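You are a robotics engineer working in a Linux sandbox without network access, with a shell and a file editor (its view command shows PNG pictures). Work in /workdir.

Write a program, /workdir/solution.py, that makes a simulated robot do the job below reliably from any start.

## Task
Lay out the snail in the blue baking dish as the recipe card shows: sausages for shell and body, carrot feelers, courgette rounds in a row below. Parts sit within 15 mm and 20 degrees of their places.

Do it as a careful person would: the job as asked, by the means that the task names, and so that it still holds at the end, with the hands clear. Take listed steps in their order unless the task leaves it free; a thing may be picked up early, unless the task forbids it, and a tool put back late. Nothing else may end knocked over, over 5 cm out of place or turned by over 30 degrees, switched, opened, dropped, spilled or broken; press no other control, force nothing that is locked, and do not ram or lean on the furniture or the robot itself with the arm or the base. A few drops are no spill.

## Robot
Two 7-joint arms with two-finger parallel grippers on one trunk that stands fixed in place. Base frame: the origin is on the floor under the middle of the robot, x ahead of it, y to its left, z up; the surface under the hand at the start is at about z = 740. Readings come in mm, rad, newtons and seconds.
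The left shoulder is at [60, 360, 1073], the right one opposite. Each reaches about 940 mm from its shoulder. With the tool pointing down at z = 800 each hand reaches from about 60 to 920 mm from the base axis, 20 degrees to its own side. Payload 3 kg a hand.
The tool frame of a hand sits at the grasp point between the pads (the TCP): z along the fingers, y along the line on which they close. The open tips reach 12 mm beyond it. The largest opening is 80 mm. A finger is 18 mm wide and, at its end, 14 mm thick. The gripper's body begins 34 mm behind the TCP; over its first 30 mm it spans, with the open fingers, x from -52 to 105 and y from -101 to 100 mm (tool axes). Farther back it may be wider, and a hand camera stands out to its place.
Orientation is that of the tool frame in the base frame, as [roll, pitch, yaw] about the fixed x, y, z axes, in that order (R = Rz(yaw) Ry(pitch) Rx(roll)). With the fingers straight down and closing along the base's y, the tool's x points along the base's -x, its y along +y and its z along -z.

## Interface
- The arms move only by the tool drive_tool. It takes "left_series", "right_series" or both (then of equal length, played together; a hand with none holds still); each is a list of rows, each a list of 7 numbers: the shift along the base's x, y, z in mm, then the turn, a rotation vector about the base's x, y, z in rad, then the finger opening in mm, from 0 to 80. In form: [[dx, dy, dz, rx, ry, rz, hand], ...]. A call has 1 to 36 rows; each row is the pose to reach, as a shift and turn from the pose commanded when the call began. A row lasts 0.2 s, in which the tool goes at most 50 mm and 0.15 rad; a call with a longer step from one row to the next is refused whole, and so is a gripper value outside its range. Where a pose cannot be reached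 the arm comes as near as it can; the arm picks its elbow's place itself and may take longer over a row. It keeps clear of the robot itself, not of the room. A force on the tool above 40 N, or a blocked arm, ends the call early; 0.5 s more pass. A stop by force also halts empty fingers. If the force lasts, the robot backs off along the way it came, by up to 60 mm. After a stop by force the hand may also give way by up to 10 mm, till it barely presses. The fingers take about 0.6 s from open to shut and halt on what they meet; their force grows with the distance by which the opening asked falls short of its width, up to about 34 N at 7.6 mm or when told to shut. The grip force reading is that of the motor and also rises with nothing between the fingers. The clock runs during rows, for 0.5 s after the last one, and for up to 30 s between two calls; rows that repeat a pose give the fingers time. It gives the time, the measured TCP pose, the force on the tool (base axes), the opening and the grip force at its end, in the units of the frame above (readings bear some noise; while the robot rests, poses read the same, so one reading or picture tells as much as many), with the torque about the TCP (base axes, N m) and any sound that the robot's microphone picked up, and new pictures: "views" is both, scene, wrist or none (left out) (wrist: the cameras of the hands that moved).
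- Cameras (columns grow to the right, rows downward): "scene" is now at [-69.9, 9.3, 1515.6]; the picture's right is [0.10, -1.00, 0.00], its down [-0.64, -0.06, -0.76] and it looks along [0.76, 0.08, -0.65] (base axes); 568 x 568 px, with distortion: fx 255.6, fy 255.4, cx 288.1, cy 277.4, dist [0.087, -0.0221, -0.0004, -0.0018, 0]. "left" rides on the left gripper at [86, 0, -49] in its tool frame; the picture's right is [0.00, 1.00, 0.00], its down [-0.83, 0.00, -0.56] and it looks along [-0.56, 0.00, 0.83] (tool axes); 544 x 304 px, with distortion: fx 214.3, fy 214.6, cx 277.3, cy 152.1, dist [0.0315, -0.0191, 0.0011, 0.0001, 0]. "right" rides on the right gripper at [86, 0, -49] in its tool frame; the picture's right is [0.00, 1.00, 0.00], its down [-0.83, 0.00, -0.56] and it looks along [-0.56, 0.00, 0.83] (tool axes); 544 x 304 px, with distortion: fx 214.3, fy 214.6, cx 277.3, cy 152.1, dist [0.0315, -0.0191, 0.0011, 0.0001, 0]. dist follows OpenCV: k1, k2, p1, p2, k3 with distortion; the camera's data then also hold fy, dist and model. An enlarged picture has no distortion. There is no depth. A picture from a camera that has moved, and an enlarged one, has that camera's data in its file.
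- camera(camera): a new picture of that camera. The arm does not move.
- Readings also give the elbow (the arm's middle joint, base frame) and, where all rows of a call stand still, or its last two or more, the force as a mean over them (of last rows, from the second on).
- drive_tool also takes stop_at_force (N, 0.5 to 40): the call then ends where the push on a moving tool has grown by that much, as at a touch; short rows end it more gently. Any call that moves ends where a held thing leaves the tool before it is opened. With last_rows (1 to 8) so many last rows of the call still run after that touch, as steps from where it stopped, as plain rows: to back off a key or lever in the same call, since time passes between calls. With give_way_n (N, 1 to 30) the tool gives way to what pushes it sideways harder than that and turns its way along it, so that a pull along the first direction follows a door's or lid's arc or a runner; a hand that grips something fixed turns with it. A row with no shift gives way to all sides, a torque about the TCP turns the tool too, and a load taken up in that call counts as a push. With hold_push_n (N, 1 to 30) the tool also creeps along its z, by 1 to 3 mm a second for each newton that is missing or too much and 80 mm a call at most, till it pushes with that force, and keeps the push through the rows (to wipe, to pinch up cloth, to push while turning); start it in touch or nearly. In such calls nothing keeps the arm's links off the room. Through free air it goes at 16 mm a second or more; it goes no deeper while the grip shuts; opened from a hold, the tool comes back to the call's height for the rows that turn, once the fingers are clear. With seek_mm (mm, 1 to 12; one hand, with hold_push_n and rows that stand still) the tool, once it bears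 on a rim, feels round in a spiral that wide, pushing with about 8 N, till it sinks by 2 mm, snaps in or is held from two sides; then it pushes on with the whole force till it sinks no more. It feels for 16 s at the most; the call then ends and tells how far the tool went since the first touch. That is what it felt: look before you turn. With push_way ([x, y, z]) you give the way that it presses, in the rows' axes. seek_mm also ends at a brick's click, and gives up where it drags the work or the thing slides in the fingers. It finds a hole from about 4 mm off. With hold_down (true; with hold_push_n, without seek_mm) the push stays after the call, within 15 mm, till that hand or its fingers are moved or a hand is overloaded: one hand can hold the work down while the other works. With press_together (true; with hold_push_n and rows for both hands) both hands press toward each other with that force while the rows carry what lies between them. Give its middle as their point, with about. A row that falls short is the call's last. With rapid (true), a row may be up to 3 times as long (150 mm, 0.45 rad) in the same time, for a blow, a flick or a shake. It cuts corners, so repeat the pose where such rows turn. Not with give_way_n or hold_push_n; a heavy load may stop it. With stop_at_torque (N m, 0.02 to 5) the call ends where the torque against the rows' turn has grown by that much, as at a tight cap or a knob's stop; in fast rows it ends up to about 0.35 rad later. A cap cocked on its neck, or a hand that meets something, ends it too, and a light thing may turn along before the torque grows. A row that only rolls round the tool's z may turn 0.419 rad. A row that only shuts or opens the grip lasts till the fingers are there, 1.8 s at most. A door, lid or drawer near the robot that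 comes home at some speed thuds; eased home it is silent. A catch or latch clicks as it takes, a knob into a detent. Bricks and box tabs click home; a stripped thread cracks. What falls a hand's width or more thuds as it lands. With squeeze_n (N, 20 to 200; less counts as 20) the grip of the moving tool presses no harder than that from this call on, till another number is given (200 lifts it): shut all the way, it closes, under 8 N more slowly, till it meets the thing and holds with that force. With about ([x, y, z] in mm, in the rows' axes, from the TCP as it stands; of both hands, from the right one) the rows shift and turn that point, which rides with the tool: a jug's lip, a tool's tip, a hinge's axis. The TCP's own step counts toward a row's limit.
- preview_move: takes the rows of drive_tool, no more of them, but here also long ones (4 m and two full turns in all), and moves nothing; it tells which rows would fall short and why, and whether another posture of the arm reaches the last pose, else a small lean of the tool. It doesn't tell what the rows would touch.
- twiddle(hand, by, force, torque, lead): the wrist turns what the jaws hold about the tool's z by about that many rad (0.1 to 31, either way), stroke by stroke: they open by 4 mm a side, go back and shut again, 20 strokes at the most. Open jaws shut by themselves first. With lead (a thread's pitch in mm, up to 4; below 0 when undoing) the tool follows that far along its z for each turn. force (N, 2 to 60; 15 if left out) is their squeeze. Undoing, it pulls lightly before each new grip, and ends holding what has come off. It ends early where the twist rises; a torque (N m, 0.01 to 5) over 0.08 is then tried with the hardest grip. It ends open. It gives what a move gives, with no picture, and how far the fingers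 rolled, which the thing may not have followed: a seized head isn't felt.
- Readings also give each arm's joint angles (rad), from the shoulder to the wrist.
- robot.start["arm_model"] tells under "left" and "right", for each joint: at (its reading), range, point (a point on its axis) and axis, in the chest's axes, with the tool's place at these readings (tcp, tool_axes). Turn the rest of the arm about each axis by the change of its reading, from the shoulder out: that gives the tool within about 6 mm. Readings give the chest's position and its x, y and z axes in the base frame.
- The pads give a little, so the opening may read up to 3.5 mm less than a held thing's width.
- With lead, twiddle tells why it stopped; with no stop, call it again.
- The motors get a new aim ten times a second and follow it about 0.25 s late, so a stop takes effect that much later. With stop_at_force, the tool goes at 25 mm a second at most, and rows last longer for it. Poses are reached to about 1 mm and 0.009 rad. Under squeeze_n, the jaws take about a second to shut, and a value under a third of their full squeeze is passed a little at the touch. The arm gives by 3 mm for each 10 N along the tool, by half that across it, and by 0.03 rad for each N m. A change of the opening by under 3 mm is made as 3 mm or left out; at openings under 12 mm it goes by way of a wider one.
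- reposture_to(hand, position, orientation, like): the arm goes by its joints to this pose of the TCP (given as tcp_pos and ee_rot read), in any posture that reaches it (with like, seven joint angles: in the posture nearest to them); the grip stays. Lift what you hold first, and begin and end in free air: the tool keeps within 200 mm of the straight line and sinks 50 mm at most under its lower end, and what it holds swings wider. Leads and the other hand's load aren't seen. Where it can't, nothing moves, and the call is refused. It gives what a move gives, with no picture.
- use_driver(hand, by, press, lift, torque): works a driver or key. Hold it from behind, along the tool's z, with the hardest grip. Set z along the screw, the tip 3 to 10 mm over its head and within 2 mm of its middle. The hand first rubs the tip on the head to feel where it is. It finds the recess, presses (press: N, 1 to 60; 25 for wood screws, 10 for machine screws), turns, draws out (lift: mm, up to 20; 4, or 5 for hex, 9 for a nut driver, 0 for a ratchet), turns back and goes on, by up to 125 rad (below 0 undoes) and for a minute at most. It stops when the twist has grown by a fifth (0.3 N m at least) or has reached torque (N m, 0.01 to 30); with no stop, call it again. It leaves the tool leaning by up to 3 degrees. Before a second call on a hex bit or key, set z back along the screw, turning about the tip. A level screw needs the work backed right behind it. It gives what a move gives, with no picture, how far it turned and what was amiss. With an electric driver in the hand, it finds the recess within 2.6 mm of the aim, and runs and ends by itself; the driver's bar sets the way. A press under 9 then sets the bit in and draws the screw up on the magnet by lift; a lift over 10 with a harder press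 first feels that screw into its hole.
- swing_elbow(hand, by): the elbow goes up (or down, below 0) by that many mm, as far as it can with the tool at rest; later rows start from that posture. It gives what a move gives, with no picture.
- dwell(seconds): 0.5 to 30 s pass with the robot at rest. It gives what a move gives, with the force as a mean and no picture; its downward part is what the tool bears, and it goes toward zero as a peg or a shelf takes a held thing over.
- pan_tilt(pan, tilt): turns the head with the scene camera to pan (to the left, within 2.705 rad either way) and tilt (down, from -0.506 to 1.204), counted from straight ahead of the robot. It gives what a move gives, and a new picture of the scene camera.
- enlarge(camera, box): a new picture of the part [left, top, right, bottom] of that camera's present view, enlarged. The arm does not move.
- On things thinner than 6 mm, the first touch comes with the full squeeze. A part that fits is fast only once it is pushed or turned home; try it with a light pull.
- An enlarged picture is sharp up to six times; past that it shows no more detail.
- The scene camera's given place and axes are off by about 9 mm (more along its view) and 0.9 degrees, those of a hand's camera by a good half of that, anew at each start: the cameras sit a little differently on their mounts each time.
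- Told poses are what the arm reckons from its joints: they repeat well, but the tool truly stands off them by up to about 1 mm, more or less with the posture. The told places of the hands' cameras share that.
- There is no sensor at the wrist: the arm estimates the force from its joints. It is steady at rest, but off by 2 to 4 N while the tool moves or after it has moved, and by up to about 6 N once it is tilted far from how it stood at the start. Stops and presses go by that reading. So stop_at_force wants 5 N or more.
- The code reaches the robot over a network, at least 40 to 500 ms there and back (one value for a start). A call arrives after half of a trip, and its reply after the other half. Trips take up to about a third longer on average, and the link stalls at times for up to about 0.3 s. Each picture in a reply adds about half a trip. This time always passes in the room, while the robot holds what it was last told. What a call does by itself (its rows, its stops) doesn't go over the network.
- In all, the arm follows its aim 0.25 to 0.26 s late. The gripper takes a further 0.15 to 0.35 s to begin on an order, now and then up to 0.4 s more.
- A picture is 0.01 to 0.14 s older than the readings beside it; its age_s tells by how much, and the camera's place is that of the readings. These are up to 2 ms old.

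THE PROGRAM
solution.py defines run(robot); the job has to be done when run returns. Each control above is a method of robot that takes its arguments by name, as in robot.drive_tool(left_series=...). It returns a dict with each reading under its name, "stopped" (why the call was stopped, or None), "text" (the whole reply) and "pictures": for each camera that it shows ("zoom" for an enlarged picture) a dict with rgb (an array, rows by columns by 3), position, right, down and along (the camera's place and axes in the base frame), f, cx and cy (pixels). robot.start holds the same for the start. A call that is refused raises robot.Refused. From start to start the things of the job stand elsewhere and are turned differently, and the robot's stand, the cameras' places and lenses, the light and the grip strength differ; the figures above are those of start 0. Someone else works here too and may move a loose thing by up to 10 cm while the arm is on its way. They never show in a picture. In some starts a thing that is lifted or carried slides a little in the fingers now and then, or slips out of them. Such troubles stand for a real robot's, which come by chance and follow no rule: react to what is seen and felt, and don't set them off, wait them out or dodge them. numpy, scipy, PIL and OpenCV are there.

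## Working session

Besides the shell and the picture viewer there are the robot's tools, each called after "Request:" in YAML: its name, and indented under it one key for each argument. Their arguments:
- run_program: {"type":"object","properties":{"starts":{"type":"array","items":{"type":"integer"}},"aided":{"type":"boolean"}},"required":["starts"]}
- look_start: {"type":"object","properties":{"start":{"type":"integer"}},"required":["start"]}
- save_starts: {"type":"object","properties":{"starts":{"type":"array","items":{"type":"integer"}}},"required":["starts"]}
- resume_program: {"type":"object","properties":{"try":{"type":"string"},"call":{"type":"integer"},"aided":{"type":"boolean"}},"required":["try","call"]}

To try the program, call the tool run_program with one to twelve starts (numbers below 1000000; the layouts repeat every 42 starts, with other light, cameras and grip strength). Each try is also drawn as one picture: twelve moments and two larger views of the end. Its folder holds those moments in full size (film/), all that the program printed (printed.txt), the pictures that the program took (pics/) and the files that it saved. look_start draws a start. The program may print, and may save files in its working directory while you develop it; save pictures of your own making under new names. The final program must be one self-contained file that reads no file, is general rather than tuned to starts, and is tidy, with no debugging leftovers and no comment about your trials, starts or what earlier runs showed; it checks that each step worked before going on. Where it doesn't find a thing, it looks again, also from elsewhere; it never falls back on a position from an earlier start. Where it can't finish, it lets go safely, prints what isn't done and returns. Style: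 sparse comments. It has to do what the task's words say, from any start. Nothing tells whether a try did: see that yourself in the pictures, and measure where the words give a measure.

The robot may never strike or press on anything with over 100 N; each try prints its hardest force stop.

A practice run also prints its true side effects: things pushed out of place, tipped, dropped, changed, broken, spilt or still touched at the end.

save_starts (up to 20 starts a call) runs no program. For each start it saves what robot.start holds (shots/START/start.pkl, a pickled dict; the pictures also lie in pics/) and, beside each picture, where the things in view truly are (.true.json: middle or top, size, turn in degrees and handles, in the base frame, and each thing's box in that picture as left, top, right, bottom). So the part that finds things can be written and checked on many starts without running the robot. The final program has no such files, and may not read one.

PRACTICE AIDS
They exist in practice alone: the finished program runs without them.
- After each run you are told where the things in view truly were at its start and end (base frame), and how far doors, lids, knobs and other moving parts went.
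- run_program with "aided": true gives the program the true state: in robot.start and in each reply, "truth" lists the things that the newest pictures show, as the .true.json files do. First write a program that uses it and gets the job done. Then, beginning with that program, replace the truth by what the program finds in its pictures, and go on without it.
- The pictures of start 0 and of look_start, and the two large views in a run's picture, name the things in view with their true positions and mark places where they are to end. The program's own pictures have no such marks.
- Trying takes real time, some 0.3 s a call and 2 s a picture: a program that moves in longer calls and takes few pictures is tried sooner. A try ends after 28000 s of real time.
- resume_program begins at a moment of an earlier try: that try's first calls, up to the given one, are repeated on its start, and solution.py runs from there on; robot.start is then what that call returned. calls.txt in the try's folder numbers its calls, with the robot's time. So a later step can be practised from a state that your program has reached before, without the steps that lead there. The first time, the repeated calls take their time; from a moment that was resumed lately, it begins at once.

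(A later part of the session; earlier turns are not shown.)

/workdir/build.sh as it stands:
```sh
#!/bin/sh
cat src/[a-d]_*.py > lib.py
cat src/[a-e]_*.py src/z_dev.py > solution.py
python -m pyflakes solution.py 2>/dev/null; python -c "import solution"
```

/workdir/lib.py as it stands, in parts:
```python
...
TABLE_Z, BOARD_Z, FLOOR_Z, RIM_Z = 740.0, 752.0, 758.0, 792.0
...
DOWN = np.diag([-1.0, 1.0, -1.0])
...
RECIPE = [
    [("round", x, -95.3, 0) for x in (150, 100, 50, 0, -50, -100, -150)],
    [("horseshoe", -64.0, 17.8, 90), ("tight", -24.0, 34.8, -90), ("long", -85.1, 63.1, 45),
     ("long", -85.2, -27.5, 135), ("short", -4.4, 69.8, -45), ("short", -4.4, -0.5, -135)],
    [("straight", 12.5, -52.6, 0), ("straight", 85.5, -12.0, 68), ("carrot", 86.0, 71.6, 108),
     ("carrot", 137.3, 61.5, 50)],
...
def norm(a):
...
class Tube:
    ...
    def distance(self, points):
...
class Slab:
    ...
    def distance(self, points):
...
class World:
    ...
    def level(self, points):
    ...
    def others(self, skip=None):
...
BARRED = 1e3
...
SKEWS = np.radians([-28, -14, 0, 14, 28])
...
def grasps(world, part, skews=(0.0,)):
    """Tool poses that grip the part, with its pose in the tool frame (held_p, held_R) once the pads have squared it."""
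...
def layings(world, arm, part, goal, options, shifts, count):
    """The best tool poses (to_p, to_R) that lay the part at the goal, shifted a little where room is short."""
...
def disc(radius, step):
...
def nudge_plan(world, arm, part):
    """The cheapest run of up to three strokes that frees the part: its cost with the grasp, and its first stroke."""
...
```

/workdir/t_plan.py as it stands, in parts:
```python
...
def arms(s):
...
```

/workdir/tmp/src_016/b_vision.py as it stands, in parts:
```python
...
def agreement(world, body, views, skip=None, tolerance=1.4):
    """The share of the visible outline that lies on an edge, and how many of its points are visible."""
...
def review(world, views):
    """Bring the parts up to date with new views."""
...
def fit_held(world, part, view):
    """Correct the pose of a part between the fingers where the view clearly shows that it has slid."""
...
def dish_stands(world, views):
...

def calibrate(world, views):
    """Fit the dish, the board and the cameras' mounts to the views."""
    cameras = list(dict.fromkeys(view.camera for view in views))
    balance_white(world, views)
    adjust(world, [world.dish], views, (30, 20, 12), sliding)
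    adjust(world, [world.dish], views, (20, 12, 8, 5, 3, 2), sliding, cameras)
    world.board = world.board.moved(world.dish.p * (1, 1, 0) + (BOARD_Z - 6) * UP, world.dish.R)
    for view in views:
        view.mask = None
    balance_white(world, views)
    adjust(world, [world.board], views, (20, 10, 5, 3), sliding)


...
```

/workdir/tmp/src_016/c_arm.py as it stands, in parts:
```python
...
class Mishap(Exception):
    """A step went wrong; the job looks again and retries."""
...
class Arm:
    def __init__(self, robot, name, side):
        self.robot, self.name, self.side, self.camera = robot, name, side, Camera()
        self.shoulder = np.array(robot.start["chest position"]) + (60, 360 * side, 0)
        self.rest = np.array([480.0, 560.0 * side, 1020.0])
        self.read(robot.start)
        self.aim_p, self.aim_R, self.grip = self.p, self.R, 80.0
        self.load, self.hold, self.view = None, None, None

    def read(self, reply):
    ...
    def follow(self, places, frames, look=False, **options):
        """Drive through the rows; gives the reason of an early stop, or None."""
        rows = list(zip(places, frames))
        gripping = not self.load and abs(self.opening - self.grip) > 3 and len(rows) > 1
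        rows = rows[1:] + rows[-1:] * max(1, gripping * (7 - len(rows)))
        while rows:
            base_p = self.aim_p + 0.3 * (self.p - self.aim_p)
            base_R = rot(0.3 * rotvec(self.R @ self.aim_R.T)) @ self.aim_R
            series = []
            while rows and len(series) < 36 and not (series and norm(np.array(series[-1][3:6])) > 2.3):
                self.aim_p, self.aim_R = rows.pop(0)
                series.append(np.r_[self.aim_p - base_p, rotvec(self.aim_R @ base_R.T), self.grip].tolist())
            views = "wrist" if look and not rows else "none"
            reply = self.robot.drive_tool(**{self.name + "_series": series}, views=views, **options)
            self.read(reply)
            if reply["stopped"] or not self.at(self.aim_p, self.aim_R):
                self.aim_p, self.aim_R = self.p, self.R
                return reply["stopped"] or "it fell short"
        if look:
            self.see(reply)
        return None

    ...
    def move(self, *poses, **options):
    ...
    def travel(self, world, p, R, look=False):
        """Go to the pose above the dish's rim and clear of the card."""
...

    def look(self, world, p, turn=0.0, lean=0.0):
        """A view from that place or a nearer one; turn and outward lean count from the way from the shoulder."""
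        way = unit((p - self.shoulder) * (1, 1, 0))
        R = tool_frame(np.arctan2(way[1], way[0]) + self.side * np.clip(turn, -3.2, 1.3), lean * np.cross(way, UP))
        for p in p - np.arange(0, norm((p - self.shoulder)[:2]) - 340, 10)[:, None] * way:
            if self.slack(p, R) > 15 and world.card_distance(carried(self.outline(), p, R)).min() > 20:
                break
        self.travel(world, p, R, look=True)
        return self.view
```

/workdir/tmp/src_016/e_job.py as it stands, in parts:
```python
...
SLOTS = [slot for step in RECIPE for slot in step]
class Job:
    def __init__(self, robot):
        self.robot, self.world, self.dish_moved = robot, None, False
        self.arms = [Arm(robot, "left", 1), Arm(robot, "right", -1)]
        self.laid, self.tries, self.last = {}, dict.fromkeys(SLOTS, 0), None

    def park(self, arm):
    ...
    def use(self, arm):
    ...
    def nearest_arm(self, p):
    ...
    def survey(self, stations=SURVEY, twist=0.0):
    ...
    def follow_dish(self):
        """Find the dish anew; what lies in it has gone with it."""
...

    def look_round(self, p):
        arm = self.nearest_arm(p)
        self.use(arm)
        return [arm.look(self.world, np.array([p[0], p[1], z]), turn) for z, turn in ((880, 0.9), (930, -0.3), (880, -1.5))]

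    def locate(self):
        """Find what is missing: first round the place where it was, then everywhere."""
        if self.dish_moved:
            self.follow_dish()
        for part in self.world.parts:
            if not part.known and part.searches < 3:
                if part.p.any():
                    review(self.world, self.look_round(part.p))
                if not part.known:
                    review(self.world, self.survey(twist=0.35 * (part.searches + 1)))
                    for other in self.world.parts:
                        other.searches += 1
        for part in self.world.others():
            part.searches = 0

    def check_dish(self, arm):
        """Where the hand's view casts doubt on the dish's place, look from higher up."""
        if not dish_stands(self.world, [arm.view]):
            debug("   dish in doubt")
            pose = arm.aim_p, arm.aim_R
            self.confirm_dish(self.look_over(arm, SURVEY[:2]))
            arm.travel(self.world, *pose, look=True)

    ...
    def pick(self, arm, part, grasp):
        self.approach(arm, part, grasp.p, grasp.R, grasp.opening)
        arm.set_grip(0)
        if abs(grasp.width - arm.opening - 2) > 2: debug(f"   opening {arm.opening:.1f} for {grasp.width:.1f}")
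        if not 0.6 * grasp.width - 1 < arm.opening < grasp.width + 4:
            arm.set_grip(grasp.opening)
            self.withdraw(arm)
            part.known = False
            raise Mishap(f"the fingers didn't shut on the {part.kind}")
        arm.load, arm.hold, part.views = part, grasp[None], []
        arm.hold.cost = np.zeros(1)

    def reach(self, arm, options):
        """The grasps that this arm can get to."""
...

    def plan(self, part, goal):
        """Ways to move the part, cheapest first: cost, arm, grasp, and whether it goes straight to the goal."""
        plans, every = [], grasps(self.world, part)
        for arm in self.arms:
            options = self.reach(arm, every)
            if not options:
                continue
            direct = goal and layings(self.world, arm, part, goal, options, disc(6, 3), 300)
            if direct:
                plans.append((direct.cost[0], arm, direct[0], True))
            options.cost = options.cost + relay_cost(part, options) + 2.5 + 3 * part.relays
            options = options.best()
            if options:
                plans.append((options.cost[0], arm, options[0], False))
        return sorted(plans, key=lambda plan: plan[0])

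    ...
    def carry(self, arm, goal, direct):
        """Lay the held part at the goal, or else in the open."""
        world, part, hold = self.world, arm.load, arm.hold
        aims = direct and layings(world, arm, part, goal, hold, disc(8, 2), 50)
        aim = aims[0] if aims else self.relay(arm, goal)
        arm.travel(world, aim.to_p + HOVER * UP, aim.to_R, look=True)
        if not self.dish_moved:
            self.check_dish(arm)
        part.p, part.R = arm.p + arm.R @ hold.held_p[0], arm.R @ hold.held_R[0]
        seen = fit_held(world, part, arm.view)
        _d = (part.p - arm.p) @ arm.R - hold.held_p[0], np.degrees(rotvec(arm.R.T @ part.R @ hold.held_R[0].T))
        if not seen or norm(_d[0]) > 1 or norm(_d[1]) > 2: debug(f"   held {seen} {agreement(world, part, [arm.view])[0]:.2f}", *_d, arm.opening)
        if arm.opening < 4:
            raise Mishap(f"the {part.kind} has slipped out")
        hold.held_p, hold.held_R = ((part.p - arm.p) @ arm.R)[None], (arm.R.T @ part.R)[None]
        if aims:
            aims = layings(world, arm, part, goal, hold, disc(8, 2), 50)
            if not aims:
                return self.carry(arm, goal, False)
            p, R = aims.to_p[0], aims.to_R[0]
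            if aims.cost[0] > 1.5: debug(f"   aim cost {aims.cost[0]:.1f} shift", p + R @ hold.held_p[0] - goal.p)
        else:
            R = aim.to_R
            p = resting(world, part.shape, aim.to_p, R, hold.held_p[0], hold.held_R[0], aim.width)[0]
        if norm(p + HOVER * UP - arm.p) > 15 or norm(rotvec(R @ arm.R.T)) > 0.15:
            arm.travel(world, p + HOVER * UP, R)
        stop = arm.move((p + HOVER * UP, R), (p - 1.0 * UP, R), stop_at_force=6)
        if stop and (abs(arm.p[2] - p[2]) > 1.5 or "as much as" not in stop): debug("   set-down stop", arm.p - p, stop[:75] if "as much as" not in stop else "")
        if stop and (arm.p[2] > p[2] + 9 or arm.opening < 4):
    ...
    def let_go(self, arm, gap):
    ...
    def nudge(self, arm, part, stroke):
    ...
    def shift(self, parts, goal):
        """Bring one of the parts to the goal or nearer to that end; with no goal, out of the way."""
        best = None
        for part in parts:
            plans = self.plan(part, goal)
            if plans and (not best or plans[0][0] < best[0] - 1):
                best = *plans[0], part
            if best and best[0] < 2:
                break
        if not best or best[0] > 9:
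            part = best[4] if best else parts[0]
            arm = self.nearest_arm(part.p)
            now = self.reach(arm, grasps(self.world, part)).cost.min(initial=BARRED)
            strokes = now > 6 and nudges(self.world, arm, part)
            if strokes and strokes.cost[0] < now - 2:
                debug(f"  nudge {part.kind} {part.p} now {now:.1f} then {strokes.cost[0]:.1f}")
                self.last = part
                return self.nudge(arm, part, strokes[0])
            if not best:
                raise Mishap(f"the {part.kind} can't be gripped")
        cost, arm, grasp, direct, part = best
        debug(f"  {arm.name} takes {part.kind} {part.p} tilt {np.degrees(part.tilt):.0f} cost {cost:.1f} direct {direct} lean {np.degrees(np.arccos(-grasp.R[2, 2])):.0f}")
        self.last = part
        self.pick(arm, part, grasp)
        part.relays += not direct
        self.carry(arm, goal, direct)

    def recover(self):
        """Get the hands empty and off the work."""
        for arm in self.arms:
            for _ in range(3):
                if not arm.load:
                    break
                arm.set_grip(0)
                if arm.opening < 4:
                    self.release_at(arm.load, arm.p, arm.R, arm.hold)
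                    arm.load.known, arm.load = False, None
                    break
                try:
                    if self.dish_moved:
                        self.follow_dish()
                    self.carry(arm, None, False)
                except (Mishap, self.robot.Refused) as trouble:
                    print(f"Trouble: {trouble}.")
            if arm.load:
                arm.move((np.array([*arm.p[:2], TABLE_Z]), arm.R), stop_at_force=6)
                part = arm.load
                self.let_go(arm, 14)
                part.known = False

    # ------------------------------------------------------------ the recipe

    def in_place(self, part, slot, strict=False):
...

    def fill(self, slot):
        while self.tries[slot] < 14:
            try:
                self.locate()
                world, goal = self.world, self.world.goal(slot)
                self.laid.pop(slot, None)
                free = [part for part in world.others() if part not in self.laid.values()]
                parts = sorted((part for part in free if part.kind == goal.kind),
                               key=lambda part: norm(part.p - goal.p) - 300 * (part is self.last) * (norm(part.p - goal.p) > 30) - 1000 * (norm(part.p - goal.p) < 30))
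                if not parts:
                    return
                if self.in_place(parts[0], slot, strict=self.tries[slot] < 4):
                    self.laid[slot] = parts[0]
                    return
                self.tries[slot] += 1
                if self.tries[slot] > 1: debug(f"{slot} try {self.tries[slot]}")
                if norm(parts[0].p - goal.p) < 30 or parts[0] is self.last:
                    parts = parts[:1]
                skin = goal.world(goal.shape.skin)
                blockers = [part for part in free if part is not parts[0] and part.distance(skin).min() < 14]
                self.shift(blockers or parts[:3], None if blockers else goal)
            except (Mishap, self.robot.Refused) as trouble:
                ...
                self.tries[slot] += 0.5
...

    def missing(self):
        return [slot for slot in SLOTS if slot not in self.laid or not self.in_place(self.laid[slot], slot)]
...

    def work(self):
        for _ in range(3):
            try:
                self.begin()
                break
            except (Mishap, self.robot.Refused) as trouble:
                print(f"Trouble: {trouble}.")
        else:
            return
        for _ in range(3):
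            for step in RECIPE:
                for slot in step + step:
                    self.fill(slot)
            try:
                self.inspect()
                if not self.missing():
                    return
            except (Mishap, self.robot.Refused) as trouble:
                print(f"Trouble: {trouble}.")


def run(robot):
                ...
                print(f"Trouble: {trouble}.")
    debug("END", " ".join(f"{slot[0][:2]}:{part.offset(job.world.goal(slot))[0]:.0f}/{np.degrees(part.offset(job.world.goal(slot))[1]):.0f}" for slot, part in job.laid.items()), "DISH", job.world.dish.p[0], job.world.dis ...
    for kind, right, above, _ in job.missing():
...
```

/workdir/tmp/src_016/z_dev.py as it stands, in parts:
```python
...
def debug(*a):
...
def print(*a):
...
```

```bash
cd /workdir; python - <<'E'
p='src/c_arm.py'; s=open(p).read()
s=s.replace('''        self.load, self.hold, self.view = None, None, None
''','''        self.load, self.hold, self.view, self.tangled = None, None, None, False
''')
s=s.replace('''                self.aim_p, self.aim_R = self.p, self.R
                return reply["stopped"] or "it fell short"
''','''                self.aim_p, self.aim_R, self.tangled = self.p, self.R, not reply["stopped"]
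                return reply["stopped"] or "it fell short"
''')
s=s.replace('''    def look(self, world, p, turn''','''    def untangle(self, world):
        """Rise, and take up the first posture again at the place of rest."""
        try:
            self.travel(world, self.rest, DOWN)
        except Mishap:
            self.move((np.array([*self.p[:2], self.rest[2]]), self.R))
        self.tangled = False
        self.read(self.robot.reposture_to(hand=self.name, position=self.rest.tolist(), orientation=[np.pi, 0.0, np.pi],
                                          like=list(self.robot.start[self.name + "_joint angles"])))
        self.aim_p, self.aim_R = self.p, self.R

    def look(self, world, p, turn''')
open(p,'w').write(s)

p='src/b_vision.py'; s=open(p).read()
s=s.replace('''def calibrate(world, views):''','''def contents_stand(world, view):
    """Whether the view shows parts in the dish, and where they were."""
    inside = [part for part in world.others() if world.level(part.p) == FLOOR_Z]
    seen = np.reshape([agreement(world, part, [view], tolerance=3) for part in inside], (-1, 2))
    return seen[:, 0] @ seen[:, 1] > max(0.6 * seen[:, 1].sum(), 30)


def calibrate(world, views):''')
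open(p,'w').write(s)

p='src/e_job.py'; s=open(p).read()
def rep(a,b):
    global s
    assert s.count(a)==1,a
    s=s.replace(a,b)
rep('''        self.laid, self.tries, self.last = {}, dict.fromkeys(SLOTS, 0), None
''','''        self.laid, self.tries, self.last, self.troubles = {}, dict.fromkeys(SLOTS, 0), None, 0

    def attempt(self, step, *arguments):
        """Do a step; if it goes wrong, say so and give False."""
        try:
            step(*arguments)
            return True
        except (Mishap, self.robot.Refused) as trouble:
            print(f"Trouble: {trouble}.")
            self.troubles += 1
            return False
''')
rep('''            if not part.known and part.searches < 3:
                if part.p.any():
                    review(self.world, self.look_round(part.p))
                if not part.known:
                    review(self.world, self.survey(twist=0.35 * (part.searches + 1)))
                    for other in self.world.parts:
                        other.searches += 1
''','''            if not part.known and part.searches < 3:
                if part.p.any():
                    review(self.world, self.look_round(part.p, 0.3 * part.searches))
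                if not part.known:
                    twist = (-0.4, 0.4, -0.8)[part.searches]
                    for other in self.world.parts:
                        other.searches += 1
                    review(self.world, self.survey(twist=twist))
''')
rep('''    def look_round(self, p):
        arm = self.nearest_arm(p)
        self.use(arm)
        return [arm.look(self.world, np.array([p[0], p[1], z]), turn) for z, turn in ((880, 0.9), (930, -0.3), (880, -1.5))]
''','''    def look_round(self, p, twist):
        arm = self.nearest_arm(p)
        self.use(arm)
        return [arm.look(self.world, np.array([p[0], p[1], z]), turn - twist)
                for z, turn in ((880, 0.9), (930, -0.3), (880, -1.5))]
''')
rep("        if not dish_stands(self.world, [arm.view]):","        if not dish_stands(self.world, [arm.view]) and not contents_stand(self.world, arm.view):")
rep("< grasp.width + 4:","< grasp.width + 4 + 8 * abs(grasp.skew):")
rep('''    def plan(self, part, goal):''','''    def plan(self, part, goal, skews=(0.0,)):''')
rep("plans, every = [], grasps(self.world, part)","plans, every = [], grasps(self.world, part, skews)")
rep("layings(self.world, arm, part, goal, options, disc(6, 3), 300)","layings(self.world, arm, part, goal, options[options.skew == 0], disc(6, 3), 300)")
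rep('''        seen = fit_held(world, part, arm.view)
''','''        seen = part.relays < 3 and fit_held(world, part, arm.view)
''')
rep('''            if not aims:
                return self.carry(arm, goal, False)
''','''            if not aims:
                part.relays += 1
                return self.carry(arm, goal, False)
''')
old=s[s.index("        if not best or best[0] > 9:"):s.index("        cost, arm, grasp, direct, part = best")]
new='''        if not best or best[0] > 9:
            part = self.last = best[4] if best else parts[0]
            arm = self.nearest_arm(part.p)
            now = self.reach(arm, grasps(self.world, part, SKEWS)).cost.min(initial=BARRED)
            cost, stroke = nudge_plan(self.world, arm, part) if now > 5 else (BARRED, None)
            if cost < now - 1.5:
                debug(f"  nudge {part.kind} {part.p} {np.degrees(part.yaw):.0f} now {now:.1f} then {cost:.1f} to {stroke.result.p} {np.degrees(stroke.result.yaw):.0f}")
                return self.nudge(arm, part, stroke)
            plans = self.plan(part, goal, SKEWS)
            if not plans:
                return self.make_room(part, goal)
            best = *plans[0], part
'''
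rep(old,new)
rep('''    def recover(self):''','''    def make_room(self, part, goal):
        """Take a neighbour away from a part that can't be gripped."""
        skin = part.world(part.shape.skin)
        crowd = [other for other in self.world.others(part)
                 if other not in self.laid.values() and other.distance(skin).min() < 30]
        if not goal or not crowd:
            part.known = False
            raise Mishap(f"the {part.kind} can't be gripped")
        self.shift(crowd, None)

    def recover(self):''')
rep('''                try:
                    if self.dish_moved:
                        self.follow_dish()
                    self.carry(arm, None, False)
                except (Mishap, self.robot.Refused) as trouble:
                    print(f"Trouble: {trouble}.")
''','''                if self.dish_moved:
                    self.attempt(self.follow_dish)
                self.attempt(self.carry, arm, None, False)
''')
rep('''                self.let_go(arm, 14)
                part.known = False
''','''                self.let_go(arm, 14)
                part.known = False
            if arm.tangled and self.world:
                self.attempt(arm.untangle, self.world)
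''')
old=s[s.index("    def fill(self, slot):"):s.index("    def missing(self):")]
new='''    def advance(self, slot):
        """Take one step toward filling the slot, unless it is filled or no part is left for it."""
        self.locate()
        world, goal = self.world, self.world.goal(slot)
        self.laid.pop(slot, None)
        free = [part for part in world.others() if part not in self.laid.values()]
        parts = sorted((part for part in free if part.kind == goal.kind), key=lambda part: norm(part.p - goal.p))
        begun = [part for part in parts if norm(part.p - goal.p) < 30] or [part for part in parts if part is self.last]
        parts = begun[:1] or parts[:3]
        if parts and self.in_place(parts[0], slot, strict=self.tries[slot] < 4):
            self.laid[slot] = parts[0]
        elif parts:
            if self.tries[slot] > 0: debug(f"{slot} try {self.tries[slot] + 1}")
            skin = goal.world(goal.shape.skin)
            blockers = [part for part in free if part is not parts[0] and part.distance(skin).min() < 14]
            self.shift(blockers or parts, None if blockers else goal)

    def fill(self, slot):
        while self.tries[slot] < 14 and self.troubles < 40:
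            if not self.attempt(self.advance, slot):
                self.recover()
            if slot in self.laid:
                return
            self.tries[slot] += 1

'''
rep(old,new)
old=s[s.index("    def work(self):"):s.index("    debug(\"END\"")]
new='''    def work(self):
        if not any(self.attempt(self.begin) or self.recover() for _ in range(3)):
            return
        for _ in range(3):
            for step in RECIPE:
                for slot in step + step:
                    self.fill(slot)
            if self.attempt(self.inspect) and not self.missing():
                return
            self.recover()


def run(robot):
    job = Job(robot)
    try:
        job.work()
    finally:
        job.recover()
        for arm in job.arms:
            job.attempt(job.park, arm)
'''
rep(old,new)
open(p,'w').write(s)
E
./build.sh; sed -n '/def advance/,/def missing/p' src/e_job.py
```

```text
    def advance(self, slot):
        """Take one step toward filling the slot, unless it is filled or no part is left for it."""
        self.locate()
        world, goal = self.world, self.world.goal(slot)
        self.laid.pop(slot, None)
        free = [part for part in world.others() if part not in self.laid.values()]
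        parts = sorted((part for part in free if part.kind == goal.kind), key=lambda part: norm(part.p - goal.p))
        begun = [part for part in parts if norm(part.p - goal.p) < 30] or [part for part in parts if part is self.last]
        parts = begun[:1] or parts[:3]
        if parts and self.in_place(parts[0], slot, strict=self.tries[slot] < 4):
            self.laid[slot] = parts[0]
        elif parts:
            if self.tries[slot] > 0: debug(f"{slot} try {self.tries[slot] + 1}")
            skin = goal.world(goal.shape.skin)
            blockers = [part for part in free if part is not parts[0] and part.distance(skin).min() < 14]
            self.shift(blockers or parts, None if blockers else goal)

    def fill(self, slot):
        while self.tries[slot] < 14 and self.troubles < 40:
            if not self.attempt(self.advance, slot):
                self.recover()
            if slot in self.laid:
                return
            self.tries[slot] += 1

    def missing(self):
```

```bash
cd /workdir; python - <<'E'
p='src/e_job.py'; s=open(p).read()
def rep(a,b):
    global s
    assert s.count(a)==1,a
    s=s.replace(a,b)
rep('''            if slot in self.laid:
                return
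            self.tries[slot] += 1
''','''            if slot in self.laid or all(part.kind != slot[0] or part.searches >= 3 or part in self.laid.values()
                                        for part in self.world.parts):
                return
            self.tries[slot] += 1
''')
rep('''        if not any(self.attempt(self.begin) or self.recover() for _ in range(3)):
            return
''','''        for _ in range(3):
            if self.attempt(self.begin):
                break
            self.recover()
        else:
            return
''')
rep('''                return
            self.recover()


def run''','''                return
            self.recover()
            for part in self.world.parts:
                part.searches = min(part.searches, 2)


def run''')
open(p,'w').write(s)
E
cp src/z_dev.py tmp/z_dev.py; cat >> src/z_dev.py <<'E'


_work = Job.work


def _w(self):
    _work(self)
    debug("untangle", [self.attempt(arm.untangle, self.world) for arm in self.arms], self.arms[0].p, self.arms[1].p)


Job.work = _w
E
./build.sh; cp tmp/z_dev.py src/z_dev.py; OMP_NUM_THREADS=1 python t_perc.py 0 3 7 12 17 2>&1 | cut -c1-170
```

```text
0 [670.3  69.9] 0.13 [ 0.4 -1. ] n 17 mean [ 0.5  0.5 -0.   0.   0.2] sd [0.6 0.5 0.3 0.4 1.1] minq 0.86 15s
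3 [670.8 121.1] 0.02 [ 0.2 -1.5] n 17 mean [ 0.7  0.9  0.  -0.1  0.8] sd [0.5 0.5 0.4 0.2 1.8] minq 0.75 14s
     short [805.0, 549.0, 761.0] d[-0.2  0.9  0.6] dyaw0 tilt 7/0 q0.98
7 [719.6 168.2] 0.04 [ 0.5 -1.6] n 17 mean [-0.3 -1.1  0.1 -0.3 -0.3] sd [0.7 0.7 0.3 0.4 1. ] minq 0.77 16s
     short [730.0, 561.0, 761.0] d[-0.4 -2.2 -0. ] dyaw-1 tilt 0/0 q0.99
     long [908.0, 494.0, 749.0] d[-2.4 -1.9 -0. ] dyaw-0 tilt 0/0 q0.94
12 [670.9 -30.2] 0.06 [ 0.4 -1.9] n 17 mean [ 1.  -0.3  0.   0.   0. ] sd [0.5 0.3 0.2 0.3 0.1] minq 0.8 14s
     round [851.0, -282.0, 754.0] d[ 2.1 -0.7 -0.5] dyaw0 tilt 27/27 q0.98
17 [720.5  19.9] -0.03 [ 0.5 -0.7] n 17 mean [ 0.2 -0.1 -0.1  0.  -0.1] sd [0.6 0.4 0.3 0.4 1.2] minq 0.88 14s
```

Request:
run_program:
  starts: [7,5,4,8,9,10,11,14]

```text
start 7: the program ran to its end; ended at 1175 s after 326 calls; force stops 0; side effects: none; picture: runs/017_start7/film.png
truly, at the start (base frame, mm): tight curled sausage middle [530.0, 510.0, 752.0], turned 69.0 degrees; horseshoe sausage middle [775.0, 444.0, 761.0], turned -160.0 degrees; short curved sausage middle [651.0, 516.0, 761.0], turned 136.0 degrees; short curved sausage middle [730.0, 561.0, 761.0], turned -102.0 degrees; long curved sausage middle [908.0, 494.0, 749.0], turned -88.0 degrees; long curved sausage middle [515.0, 404.0, 749.0], turned -111.0 degrees; straight sausage middle [577.0, -204.0, 761.0], turned -109.0 degrees; straight sausage middle [863.0, -251.0, 761.0], turned 1.0 degrees; carrot stick middle [850.0, -72.0, 758.0], turned -90.0 degrees; carrot stick middle [897.0, -92.0, 756.0], turned 164.0 degrees; courgette round middle [785.0, -75.0, 759.0], turned -90.0 degrees; courgette round middle [791.0, -173.0, 759.0], turned 62.0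 degrees; courgette round middle [705.0, -141.0, 759.0], turned 81.0 degrees; courgette round middle [781.0, -268.0, 755.0], turned -105.0 degrees; courgette round middle [543.0, 108.0, 756.0], turned -88.0 degrees; courgette round middle [514.0, -24.0, 747.0], turned 2.0 degrees
truly, at the end (base frame, mm): tight curled sausage middle [755.0, 192.0, 767.0], turned 180.0 degrees; horseshoe sausage middle [737.0, 233.0, 767.0], turned -1.0 degrees; short curved sausage middle [796.0, 171.0, 767.0], turned -135.0 degrees; short curved sausage middle [716.0, 170.0, 767.0], turned 135.0 degrees; long curved sausage middle [941.0, 498.0, 749.0], turned -93.0 degrees; long curved sausage middle [785.0, 258.0, 767.0], turned -44.0 degrees; straight sausage middle [670.0, 157.0, 767.0], turned -90.0 degrees; straight sausage middle [709.0, 80.0, 767.0], turned -22.0 degrees; carrot stick middle [792.0, 83.0, 764.0], turned -162.0 degrees; carrot stick middle [781.0, 31.0, 764.0], turned -40.0 degrees; courgette round middle [627.0, 169.0, 765.0], turned -49.0 degrees; courgette round middle [625.0, 270.0, 765.0], turned 59.0 degrees; courgette round middle [625.0, 219.0, 765.0], turned -10.0 degrees; courgette round middle [624.0, 318.0, 765.0], turned -51.0 degrees; courgette round middle [624.0, 68.0, 765.0], turned -48.0 degrees; courgette round middle [626.0, 120.0, 765.0], turned -174.0 degrees
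Trouble: the fingers met something above the tight.
Trouble: the long can't be gripped.
Trouble: the long can't be gripped.
Trouble: the long can't be gripped.
Trouble: the long can't be gripped.
Trouble: the long can't be gripped.
Trouble: the long can't be gripped.
Trouble: the long can't be gripped.
Trouble: the long can't be gripped.
Trouble: the long can't be gripped.
Trouble: the long can't be gripped.
Trouble: the long can't be gripped.
Trouble: the long can't be gripped.
Not done: the long -85 mm right of and -28 mm above the dish's middle.

start 5: the program ran to its end; ended at 661 s after 214 calls; force stops 0; side effects: none; picture: runs/017_start5/film.png
truly, at the start (base frame, mm): tight curled sausage middle [508.0, 505.0, 761.0], turned 94.0 degrees; horseshoe sausage middle [740.0, 375.0, 761.0], turned 0.0 degrees; short curved sausage middle [472.0, 319.0, 753.0], turned -164.0 degrees; short curved sausage middle [673.0, 445.0, 761.0], turned 3.0 degrees; long curved sausage middle [835.0, 398.0, 761.0], turned 106.0 degrees; long curved sausage middle [587.0, 562.0, 754.0], turned 5.0 degrees; straight sausage middle [541.0, -165.0, 761.0], turned -88.0 degrees; straight sausage middle [740.0, -272.0, 761.0], turned 0.0 degrees; carrot stick middle [794.0, -333.0, 746.0], turned -158.0 degrees; carrot stick middle [856.0, -277.0, 754.0], turned 151.0 degrees; courgette round middle [672.0, -322.0, 754.0], turned -75.0 degrees; courgette round middle [824.0, -193.0, 759.0], turned -111.0 degrees; courgette round middle [670.0, -125.0, 759.0], turned 10.0 degrees; courgette round middle [700.0, -227.0, 759.0], turned -105.0 degrees; courgette round middle [588.0, -104.0, 759.0], turned -178.0 degrees; courgette round middle [454.0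, -144.0, 747.0], turned 9.0 degrees
truly, at the end (base frame, mm): tight curled sausage middle [705.0, 145.0, 767.0], turned -179.0 degrees; horseshoe sausage middle [688.0, 185.0, 767.0], turned 0.0 degrees; short curved sausage middle [665.0, 121.0, 770.0], turned 136.0 degrees; short curved sausage middle [743.0, 120.0, 767.0], turned -135.0 degrees; long curved sausage middle [737.0, 208.0, 767.0], turned -45.0 degrees; long curved sausage middle [638.0, 210.0, 767.0], turned 45.0 degrees; straight sausage middle [619.0, 108.0, 767.0], turned -90.0 degrees; straight sausage middle [658.0, 35.0, 767.0], turned -22.0 degrees; carrot stick middle [732.0, -17.0, 764.0], turned -40.0 degrees; carrot stick middle [742.0, 34.0, 764.0], turned -162.0 degrees; courgette round middle [574.0, 270.0, 765.0], turned -39.0 degrees; courgette round middle [576.0, 221.0, 765.0], turned -16.0 degrees; courgette round middle [573.0, 72.0, 765.0], turned -107.0 degrees; courgette round middle [577.0, 170.0, 765.0], turned -25.0 degrees; courgette round middle [575.0, -29.0, 765.0], turned -42.0 degrees; courgette round middle [577.0, 120.0, 765.0], turned 179.0 degrees
The snail is laid out.

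start 4: the program ran to its end; ended at 685 s after 214 calls; force stops 0; side effects: none; picture: runs/017_start4/film.png
truly, at the start (base frame, mm): tight curled sausage middle [567.0, 501.0, 761.0], turned 75.0 degrees; horseshoe sausage middle [790.0, 425.0, 761.0], turned 0.0 degrees; short curved sausage middle [665.0, 435.0, 761.0], turned -32.0 degrees; short curved sausage middle [775.0, 597.0, 761.0], turned 84.0 degrees; long curved sausage middle [800.0, 502.0, 761.0], turned 0.0 degrees; long curved sausage middle [668.0, 583.0, 761.0], turned -178.0 degrees; straight sausage middle [504.0, -128.0, 749.0], turned -109.0 degrees; straight sausage middle [807.0, -254.0, 761.0], turned -149.0 degrees; carrot stick middle [911.0, -231.0, 746.0], turned 77.0 degrees; carrot stick middle [886.0, -122.0, 758.0], turned -109.0 degrees; courgette round middle [819.0, -80.0, 759.0], turned -20.0 degrees; courgette round middle [822.0, -171.0, 759.0], turned -148.0 degrees; courgette round middle [720.0, -75.0, 759.0], turned 10.0 degrees; courgette round middle [709.0, -256.0, 759.0], turned 94.0 degrees; courgette round middle [655.0, -75.0, 759.0], turned 110.0 degrees; courgette round middle [664.0, -134.0, 759.0], turned -18.0 degrees
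truly, at the end (base frame, mm): tight curled sausage middle [751.0, 192.0, 767.0], turned 175.0 degrees; horseshoe sausage middle [739.0, 233.0, 767.0], turned 0.0 degrees; short curved sausage middle [794.0, 172.0, 767.0], turned -133.0 degrees; short curved sausage middle [717.0, 168.0, 767.0], turned 134.0 degrees; long curved sausage middle [788.0, 258.0, 767.0], turned -45.0 degrees; long curved sausage middle [691.0, 258.0, 767.0], turned 45.0 degrees; straight sausage middle [671.0, 155.0, 767.0], turned -90.0 degrees; straight sausage middle [709.0, 81.0, 767.0], turned -22.0 degrees; carrot stick middle [783.0, 31.0, 764.0], turned 140.0 degrees; carrot stick middle [792.0, 83.0, 764.0], turned -162.0 degrees; courgette round middle [628.0, 222.0, 765.0], turned -48.0 degrees; courgette round middle [627.0, 269.0, 765.0], turned -167.0 degrees; courgette round middle [627.0, 120.0, 765.0], turned 36.0 degrees; courgette round middle [626.0, 317.0, 765.0], turned 131.0 degrees; courgette round middle [626.0, 18.0, 765.0], turned -144.0 degrees; courgette round middle [628.0, 169.0, 765.0], turned -13.0 degrees
The snail is laid out.

start 8: the program ran to its end; ended at 599 s after 185 calls; force stops 0; side effects: none; picture: runs/017_start8/film.png
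truly, at the start (base frame, mm): tight curled sausage middle [534.0, 450.0, 761.0], turned -135.0 degrees; horseshoe sausage middle [737.0, 477.0, 761.0], turned -77.0 degrees; short curved sausage middle [446.0, 327.0, 749.0], turned -161.0 degrees; short curved sausage middle [633.0, 522.0, 761.0], turned 25.0 degrees; long curved sausage middle [853.0, 516.0, 757.0], turned 107.0 degrees; long curved sausage middle [614.0, 616.0, 754.0], turned -4.0 degrees; straight sausage middle [533.0, -202.0, 761.0], turned 91.0 degrees; straight sausage middle [714.0, -234.0, 761.0], turned 110.0 degrees; carrot stick middle [810.0, -144.0, 758.0], turned -35.0 degrees; carrot stick middle [837.0, -68.0, 758.0], turned -113.0 degrees; courgette round middle [650.0, -209.0, 759.0], turned -62.0 degrees; courgette round middle [793.0, -248.0, 759.0], turned -42.0 degrees; courgette round middle [737.0, -148.0, 759.0], turned -19.0 degrees; courgette round middle [730.0, -60.0, 759.0], turned -33.0 degrees; courgette round middle [459.0, -3.0, 747.0], turned -93.0 degrees; courgette round middle [465.0, -85.0, 747.0], turned 7.0 degrees
truly, at the end (base frame, mm): tight curled sausage middle [705.0, 193.0, 767.0], turned -179.0 degrees; horseshoe sausage middle [687.0, 234.0, 767.0], turned 2.0 degrees; short curved sausage middle [744.0, 169.0, 767.0], turned -135.0 degrees; short curved sausage middle [665.0, 171.0, 767.0], turned 134.0 degrees; long curved sausage middle [736.0, 260.0, 767.0], turned -46.0 degrees; long curved sausage middle [638.0, 259.0, 767.0], turned 46.0 degrees; straight sausage middle [620.0, 155.0, 767.0], turned 90.0 degrees; straight sausage middle [659.0, 80.0, 767.0], turned -22.0 degrees; carrot stick middle [742.0, 83.0, 764.0], turned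 18.0 degrees; carrot stick middle [731.0, 33.0, 764.0], turned 140.0 degrees; courgette round middle [574.0, 270.0, 765.0], turned -175.0 degrees; courgette round middle [574.0, 319.0, 765.0], turned -92.0 degrees; courgette round middle [574.0, 221.0, 765.0], turned 102.0 degrees; courgette round middle [578.0, 169.0, 765.0], turned 118.0 degrees; courgette round middle [575.0, 20.0, 765.0], turned 143.0 degrees; courgette round middle [573.0, 122.0, 765.0], turned 155.0 degrees
The snail is laid out.

start 9: the program ran to its end; ended at 536 s after 190 calls; force stops 0; side effects: none; picture: runs/017_start9/film.png
truly, at the start (base frame, mm): tight curled sausage middle [464.0, 222.0, 749.0], turned 174.0 degrees; horseshoe sausage middle [740.0, 275.0, 761.0], turned 0.0 degrees; short curved sausage middle [523.0, 322.0, 761.0], turned 66.0 degrees; short curved sausage middle [821.0, 427.0, 761.0], turned -45.0 degrees; long curved sausage middle [698.0, 340.0, 761.0], turned 167.0 degrees; long curved sausage middle [591.0, 463.0, 759.0], turned 101.0 degrees; straight sausage middle [570.0, -403.0, 761.0], turned -45.0 degrees; straight sausage middle [773.0, -404.0, 761.0], turned 115.0 degrees; carrot stick middle [800.0, -222.0, 758.0], turned -90.0 degrees; carrot stick middle [865.0, -379.0, 746.0], turned -115.0 degrees; courgette round middle [852.0, -240.0, 754.0], turned -176.0 degrees; courgette round middle [678.0, -220.0, 759.0], turned 125.0 degrees; courgette round middle [674.0, -294.0, 759.0], turned 175.0 degrees; courgette round middle [849.0, -317.0, 755.0], turned -95.0 degrees; courgette round middle [581.0, -240.0, 759.0], turned -2.0 degrees; courgette round middle [605.0, -297.0, 759.0], turned 160.0 degrees
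truly, at the end (base frame, mm): tight curled sausage middle [705.0, 44.0, 767.0], turned 180.0 degrees; horseshoe sausage middle [690.0, 85.0, 767.0], turned 4.0 degrees; short curved sausage middle [745.0, 21.0, 767.0], turned -134.0 degrees; short curved sausage middle [668.0, 20.0, 767.0], turned 134.0 degrees; long curved sausage middle [736.0, 114.0, 767.0], turned -45.0 degrees; long curved sausage middle [638.0, 108.0, 767.0], turned 45.0 degrees; straight sausage middle [619.0, 8.0, 767.0], turned 90.0 degrees; straight sausage middle [658.0, -64.0, 767.0], turned -22.0 degrees; carrot stick middle [742.0, -66.0, 764.0], turned -162.0 degrees; carrot stick middle [734.0, -117.0, 764.0], turned 140.0 degrees; courgette round middle [577.0, 120.0, 765.0], turned 38.0 degrees; courgette round middle [577.0, -29.0, 765.0], turned -85.0 degrees; courgette round middle [577.0, 71.0, 765.0], turned -147.0 degrees; courgette round middle [575.0, 171.0, 765.0], turned -96.0 degrees; courgette round middle [577.0, -80.0, 765.0], turned -51.0 degrees; courgette round middle [577.0, 21.0, 765.0], turned -169.0 degrees
The snail is laid out.

start 10: the program ran to its end; ended at 638 s after 204 calls; force stops 0; side effects: none; picture: runs/017_start10/film.png
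truly, at the start (base frame, mm): tight curled sausage middle [561.0, 268.0, 761.0], turned 36.0 degrees; horseshoe sausage middle [702.0, 296.0, 761.0], turned 44.0 degrees; short curved sausage middle [583.0, 415.0, 761.0], turned 108.0 degrees; short curved sausage middle [888.0, 448.0, 761.0], turned -67.0 degrees; long curved sausage middle [801.0, 432.0, 761.0], turned 81.0 degrees; long curved sausage middle [671.0, 429.0, 761.0], turned -59.0 degrees; straight sausage middle [559.0, -327.0, 761.0], turned 171.0 degrees; straight sausage middle [769.0, -419.0, 759.0], turned 111.0 degrees; carrot stick middle [839.0, -365.0, 758.0], turned -93.0 degrees; carrot stick middle [901.0, -338.0, 755.0], turned -168.0 degrees; courgette round middle [785.0, -225.0, 759.0], turned -90.0 degrees; courgette round middle [755.0, -293.0, 759.0], turned 8.0 degrees; courgette round middle [690.0, -386.0, 759.0], turned -21.0 degrees; courgette round middle [862.0, -237.0, 759.0], turned 128.0 degrees; courgette round middle [516.0, -178.0, 747.0], turned -91.0 degrees; courgette round middle [655.0, -297.0, 759.0], turned 160.0 degrees
truly, at the end (base frame, mm): tight curled sausage middle [750.0, 41.0, 767.0], turned 177.0 degrees; horseshoe sausage middle [738.0, 84.0, 767.0], turned -2.0 degrees; short curved sausage middle [791.0, 19.0, 767.0], turned -135.0 degrees; short curved sausage middle [718.0, 16.0, 767.0], turned 137.0 degrees; long curved sausage middle [787.0, 106.0, 767.0], turned -45.0 degrees; long curved sausage middle [688.0, 107.0, 767.0], turned 47.0 degrees; straight sausage middle [667.0, 8.0, 767.0], turned -90.0 degrees; straight sausage middle [708.0, -66.0, 767.0], turned 158.0 degrees; carrot stick middle [792.0, -67.0, 764.0], turned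 -162.0 degrees; carrot stick middle [782.0, -119.0, 764.0], turned 140.0 degrees; courgette round middle [627.0, -31.0, 765.0], turned -23.0 degrees; courgette round middle [626.0, 69.0, 765.0], turned 77.0 degrees; courgette round middle [624.0, 169.0, 765.0], turned -23.0 degrees; courgette round middle [624.0, 119.0, 765.0], turned -154.0 degrees; courgette round middle [625.0, -131.0, 765.0], turned 143.0 degrees; courgette round middle [622.0, 21.0, 765.0], turned 172.0 degrees
Trouble: something has moved.
The snail is laid out.

start 11: the program ran to its end; ended at 712 s after 234 calls; force stops 0; side effects: none; picture: runs/017_start11/film.png
truly, at the start (base frame, mm): tight curled sausage middle [536.0, 410.0, 749.0], turned -81.0 degrees; horseshoe sausage middle [736.0, 362.0, 761.0], turned -28.0 degrees; short curved sausage middle [676.0, 449.0, 761.0], turned 25.0 degrees; short curved sausage middle [865.0, 496.0, 761.0], turned 47.0 degrees; long curved sausage middle [886.0, 419.0, 760.0], turned -2.0 degrees; long curved sausage middle [505.0, 269.0, 749.0], turned 138.0 degrees; straight sausage middle [577.0, -364.0, 760.0], turned -62.0 degrees; straight sausage middle [717.0, -370.0, 759.0], turned 130.0 degrees; carrot stick middle [872.0, -341.0, 758.0], turned -56.0 degrees; carrot stick middle [796.0, -185.0, 758.0], turned 8.0 degrees; courgette round middle [900.0, -227.0, 755.0], turned -13.0 degrees; courgette round middle [785.0, -247.0, 759.0], turned -40.0 degrees; courgette round middle [710.0, -277.0, 759.0], turned -96.0 degrees; courgette round middle [799.0, -313.0, 759.0], turned -13.0 degrees; courgette round middle [520.0, -71.0, 747.0], turned 27.0 degrees; courgette round middle [655.0, -247.0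, 759.0], turned 160.0 degrees
truly, at the end (base frame, mm): tight curled sausage middle [756.0, 94.0, 767.0], turned 180.0 degrees; horseshoe sausage middle [738.0, 135.0, 767.0], turned 2.0 degrees; short curved sausage middle [794.0, 69.0, 767.0], turned -136.0 degrees; short curved sausage middle [719.0, 69.0, 767.0], turned 136.0 degrees; long curved sausage middle [785.0, 162.0, 767.0], turned -45.0 degrees; long curved sausage middle [689.0, 157.0, 767.0], turned 45.0 degrees; straight sausage middle [708.0, -16.0, 767.0], turned 158.0 degrees; straight sausage middle [668.0, 58.0, 767.0], turned -90.0 degrees; carrot stick middle [781.0, -67.0, 764.0], turned -40.0 degrees; carrot stick middle [793.0, -16.0, 764.0], turned 18.0 degrees; courgette round middle [900.0, -227.0, 755.0], turned -13.0 degrees; courgette round middle [626.0, 69.0, 765.0], turned -23.0 degrees; courgette round middle [625.0, 122.0, 765.0], turned 15.0 degrees; courgette round middle [627.0, 170.0, 765.0], turned -22.0 degrees; courgette round middle [626.0, -80.0, 765.0], turned -98.0 degrees; courgette round middle [626.0, 23.0, 765.0], turned -2.0 degrees
Trouble: the round can't be gripped.
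Trouble: the round can't be gripped.
Trouble: the round can't be gripped.
Trouble: the round can't be gripped.
Trouble: the round can't be gripped.
Trouble: the round can't be gripped.
Trouble: the round can't be gripped.
Trouble: the round can't be gripped.
Trouble: the round can't be gripped.
Trouble: the round can't be gripped.
Trouble: the round can't be gripped.
Trouble: the round can't be gripped.
Trouble: the round can't be gripped.
Trouble: the round can't be gripped.
Not done: the round -150 mm right of and -95 mm above the dish's middle.

start 14: the program ran to its end; ended at 500 s after 167 calls; force stops 0; side effects: none; picture: runs/017_start14/film.png
truly, at the start (base frame, mm): tight curled sausage middle [483.0, 134.0, 752.0], turned 94.0 degrees; horseshoe sausage middle [688.0, 316.0, 761.0], turned -21.0 degrees; short curved sausage middle [476.0, 386.0, 749.0], turned 97.0 degrees; short curved sausage middle [830.0, 469.0, 761.0], turned -34.0 degrees; long curved sausage middle [832.0, 368.0, 761.0], turned 31.0 degrees; long curved sausage middle [554.0, 440.0, 761.0], turned 43.0 degrees; straight sausage middle [570.0, -340.0, 761.0], turned 2.0 degrees; straight sausage middle [740.0, -322.0, 761.0], turned 0.0 degrees; carrot stick middle [798.0, -210.0, 758.0], turned -105.0 degrees; carrot stick middle [692.0, -375.0, 754.0], turned -131.0 degrees; courgette round middle [676.0, -265.0, 759.0], turned 35.0 degrees; courgette round middle [856.0, -207.0, 753.0], turned -109.0 degrees; courgette round middle [670.0, -175.0, 759.0], turned 10.0 degrees; courgette round middle [834.0, -296.0, 759.0], turned -160.0 degrees; courgette round middle [493.0, -6.0, 756.0], turned 86.0 degrees; courgette round middle [605.0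, -247.0, 759.0], turned 160.0 degrees
truly, at the end (base frame, mm): tight curled sausage middle [706.0, 94.0, 767.0], turned -174.0 degrees; horseshoe sausage middle [688.0, 135.0, 767.0], turned 1.0 degrees; short curved sausage middle [665.0, 72.0, 767.0], turned 135.0 degrees; short curved sausage middle [746.0, 75.0, 767.0], turned -133.0 degrees; long curved sausage middle [638.0, 159.0, 767.0], turned 44.0 degrees; long curved sausage middle [736.0, 160.0, 767.0], turned -46.0 degrees; straight sausage middle [658.0, -16.0, 767.0], turned -22.0 degrees; straight sausage middle [620.0, 57.0, 767.0], turned 91.0 degrees; carrot stick middle [742.0, -16.0, 764.0], turned -162.0 degrees; carrot stick middle [732.0, -68.0, 764.0], turned 140.0 degrees; courgette round middle [571.0, 121.0, 765.0], turned 173.0 degrees; courgette round middle [573.0, 219.0, 765.0], turned -47.0 degrees; courgette round middle [577.0, -31.0, 765.0], turned 166.0 degrees; courgette round middle [576.0, 169.0, 765.0], turned 145.0 degrees; courgette round middle [576.0, -81.0, 765.0], turned 124.0 degrees; courgette round middle [577.0, 69.0, 765.0], turned -120.0 degrees
The snail is laid out.
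```

```bash
cd /workdir; grep -h "nudge\|untangle\|real\|stop\|opening" runs/017_start{7,5,4,8,9,10,11,14}/debug.txt | cut -c1-170; echo; grep -v "takes\|relay costs\|aim cost" runs/017_start7/debug.txt | head -24 | cut -c1-170; echo; grep -h -A7 "takes short" runs/017_start5/debug.txt | cut -c1-150
```

```text
[116]    stop at [583.9 483.4 810.4] for [583.5 486.3 766.9]
[141]   nudge long [906.9 491.9 746.5] -89 now 1000.0 then 8.6 to [914.4 519.7 746.5] -105
[150]   nudge long [923.9 524.6 749. ] -95 now 1000.0 then 8.1 to [933.3 496.2 749. ] -75
[243]   nudge carrot [849.3 -71.9 758.5] 90 now 6.5 then 1.9 to [819.9 -86.2 758.5] 66
[260]   nudge carrot [897.7 -91.8 755.4] 163 now 5.9 then 4.0 to [ 900.9 -104.3  755.4] -141
[268]   nudge carrot [904.3 -96.5 754.3] -169 now 5.5 then 3.7 to [ 903.5 -100.6  754.3] -148
[326] untangle [True, True] [ 479.6  560.  1020. ] [ 479.6 -559.9 1020. ]
[326] real 1552 s, cpu 223 s
[114]    opening 19.7 for 19.1
[214] untangle [True, True] [ 480.2  560.5 1020. ] [ 480.2 -559.9 1020.1]
[214] real 944 s, cpu 55 s
[214] untangle [True, True] [ 480.5  559.7 1020. ] [ 479.9 -560.1 1019.7]
[214] real 987 s, cpu 56 s
[185] untangle [True, True] [ 480.2  559.8 1019.8] [ 480.2 -559.7 1019.9]
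[185] real 888 s, cpu 48 s
[25]    set-down stop [0.1 0.6 1.5] 
[92]    set-down stop [-0.1  0.4  1.8] 
[151]    opening 20.7 for 18.6
[162]    set-down stop [0.5 0.5 1.8] 
[190] untangle [True, True] [ 479.9  560.5 1020.3] [ 480.1 -560.2 1020.3]
[190] real 816 s, cpu 49 s
[100]    set-down stop [0.6 0.  3.7] 
[204] untangle [True, True] [ 480.   560.  1019.7] [ 479.9 -559.9 1019.7]
[204] real 927 s, cpu 49 s
[32]    set-down stop [0.  0.4 1.9] 
[234] untangle [True, True] [ 479.9  559.8 1019.6] [ 480.2 -559.7 1020.6]
[234] real 969 s, cpu 49 s
[86]    set-down stop [ 0.1 -0.   2. ] 
[92]    opening 47.3 for 51.7
[106]    opening 19.3 for 19.3
[116]    set-down stop [-0.  -0.4  6. ] 
[167] untangle [True, True] [ 479.9  560.  1019.8] [ 480.4 -559.7 1020.8]
[167] real 714 s, cpu 34 s

[60]    track round [626.7 168.  765. ] known True 2.7 0.00
[60]    track round [624.5 218.3 765. ] known True 2.5 0.00
[69] ('round', -100, -95.3, 0) try 2
[71]    dish in doubt
[90] ('round', -150, -95.3, 0) try 2
[113] ('tight', -24.0, 34.8, -90) try 2
[116]    stop at [583.9 483.4 810.4] for [583.5 486.3 766.9]
[117] !! Trouble: the fingers met something above the tight.
[123] ('tight', -24.0, 34.8, -90) try 3
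[138]    held True 0.53 [-0.   0.1  0.5] [-4.1 -0.1 -0.1] 18.0
[141]   nudge long [906.9 491.9 746.5] -89 now 1000.0 then 8.6 to [914.4 519.7 746.5] -105
[150] ('long', -85.2, -27.5, 135) try 2
[150]   nudge long [923.9 524.6 749. ] -95 now 1000.0 then 8.1 to [933.3 496.2 749. ] -75
[159] ('long', -85.2, -27.5, 135) try 3
[159] !! Trouble: the long can't be gripped.
[163] ('long', -85.2, -27.5, 135) try 4
[163] !! Trouble: the long can't be gripped.
[167] ('long', -85.2, -27.5, 135) try 5
[167] !! Trouble: the long can't be gripped.
[171] ('long', -85.2, -27.5, 135) try 6
[171] !! Trouble: the long can't be gripped.
[175] ('long', -85.2, -27.5, 135) try 7
[175] !! Trouble: the long can't be gripped.
[179] ('long', -85.2, -27.5, 135) try 8

[129]   left takes short [672.4 444.6 761. ] tilt 0 cost 1.8 direct True lean 0
[134]    aim cost 1.6 shift [ 4. -4. -0.]
[137]   left takes short [470.9 319.4 753.7] tilt 42 cost 2.6 direct False lean 7
[140]    relay costs [2.1 2.1 2.1 2.1 2.1 2.1]
[144] ('short', -4.4, -0.5, -135) try 2
[144]   left takes short [571.6 439.2 761. ] tilt 0 cost 1.4 direct True lean 0
[148]    held True 0.59 [-0.3 -0.  -0.1] [-0.  -2.5  0. ] 17.4
[148]    aim cost 1.5 shift [-2. -4. -0.]
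[151]    track tight [704.3 145.  767. ] known False 0.0 0.00
[151]    track short [743.5 120.1 767. ] known False 0.0 0.00
[154]   left takes straight [ 540.8 -164.9  761. ] tilt 0 cost 0.5 direct True lean 0
[161]    track tight [705.2 143.9 767. ] known False 0.0 0.00
[180]   right takes straight [ 739.8 -271.6  761. ] tilt 0 cost 0.1 direct True lean 0
```

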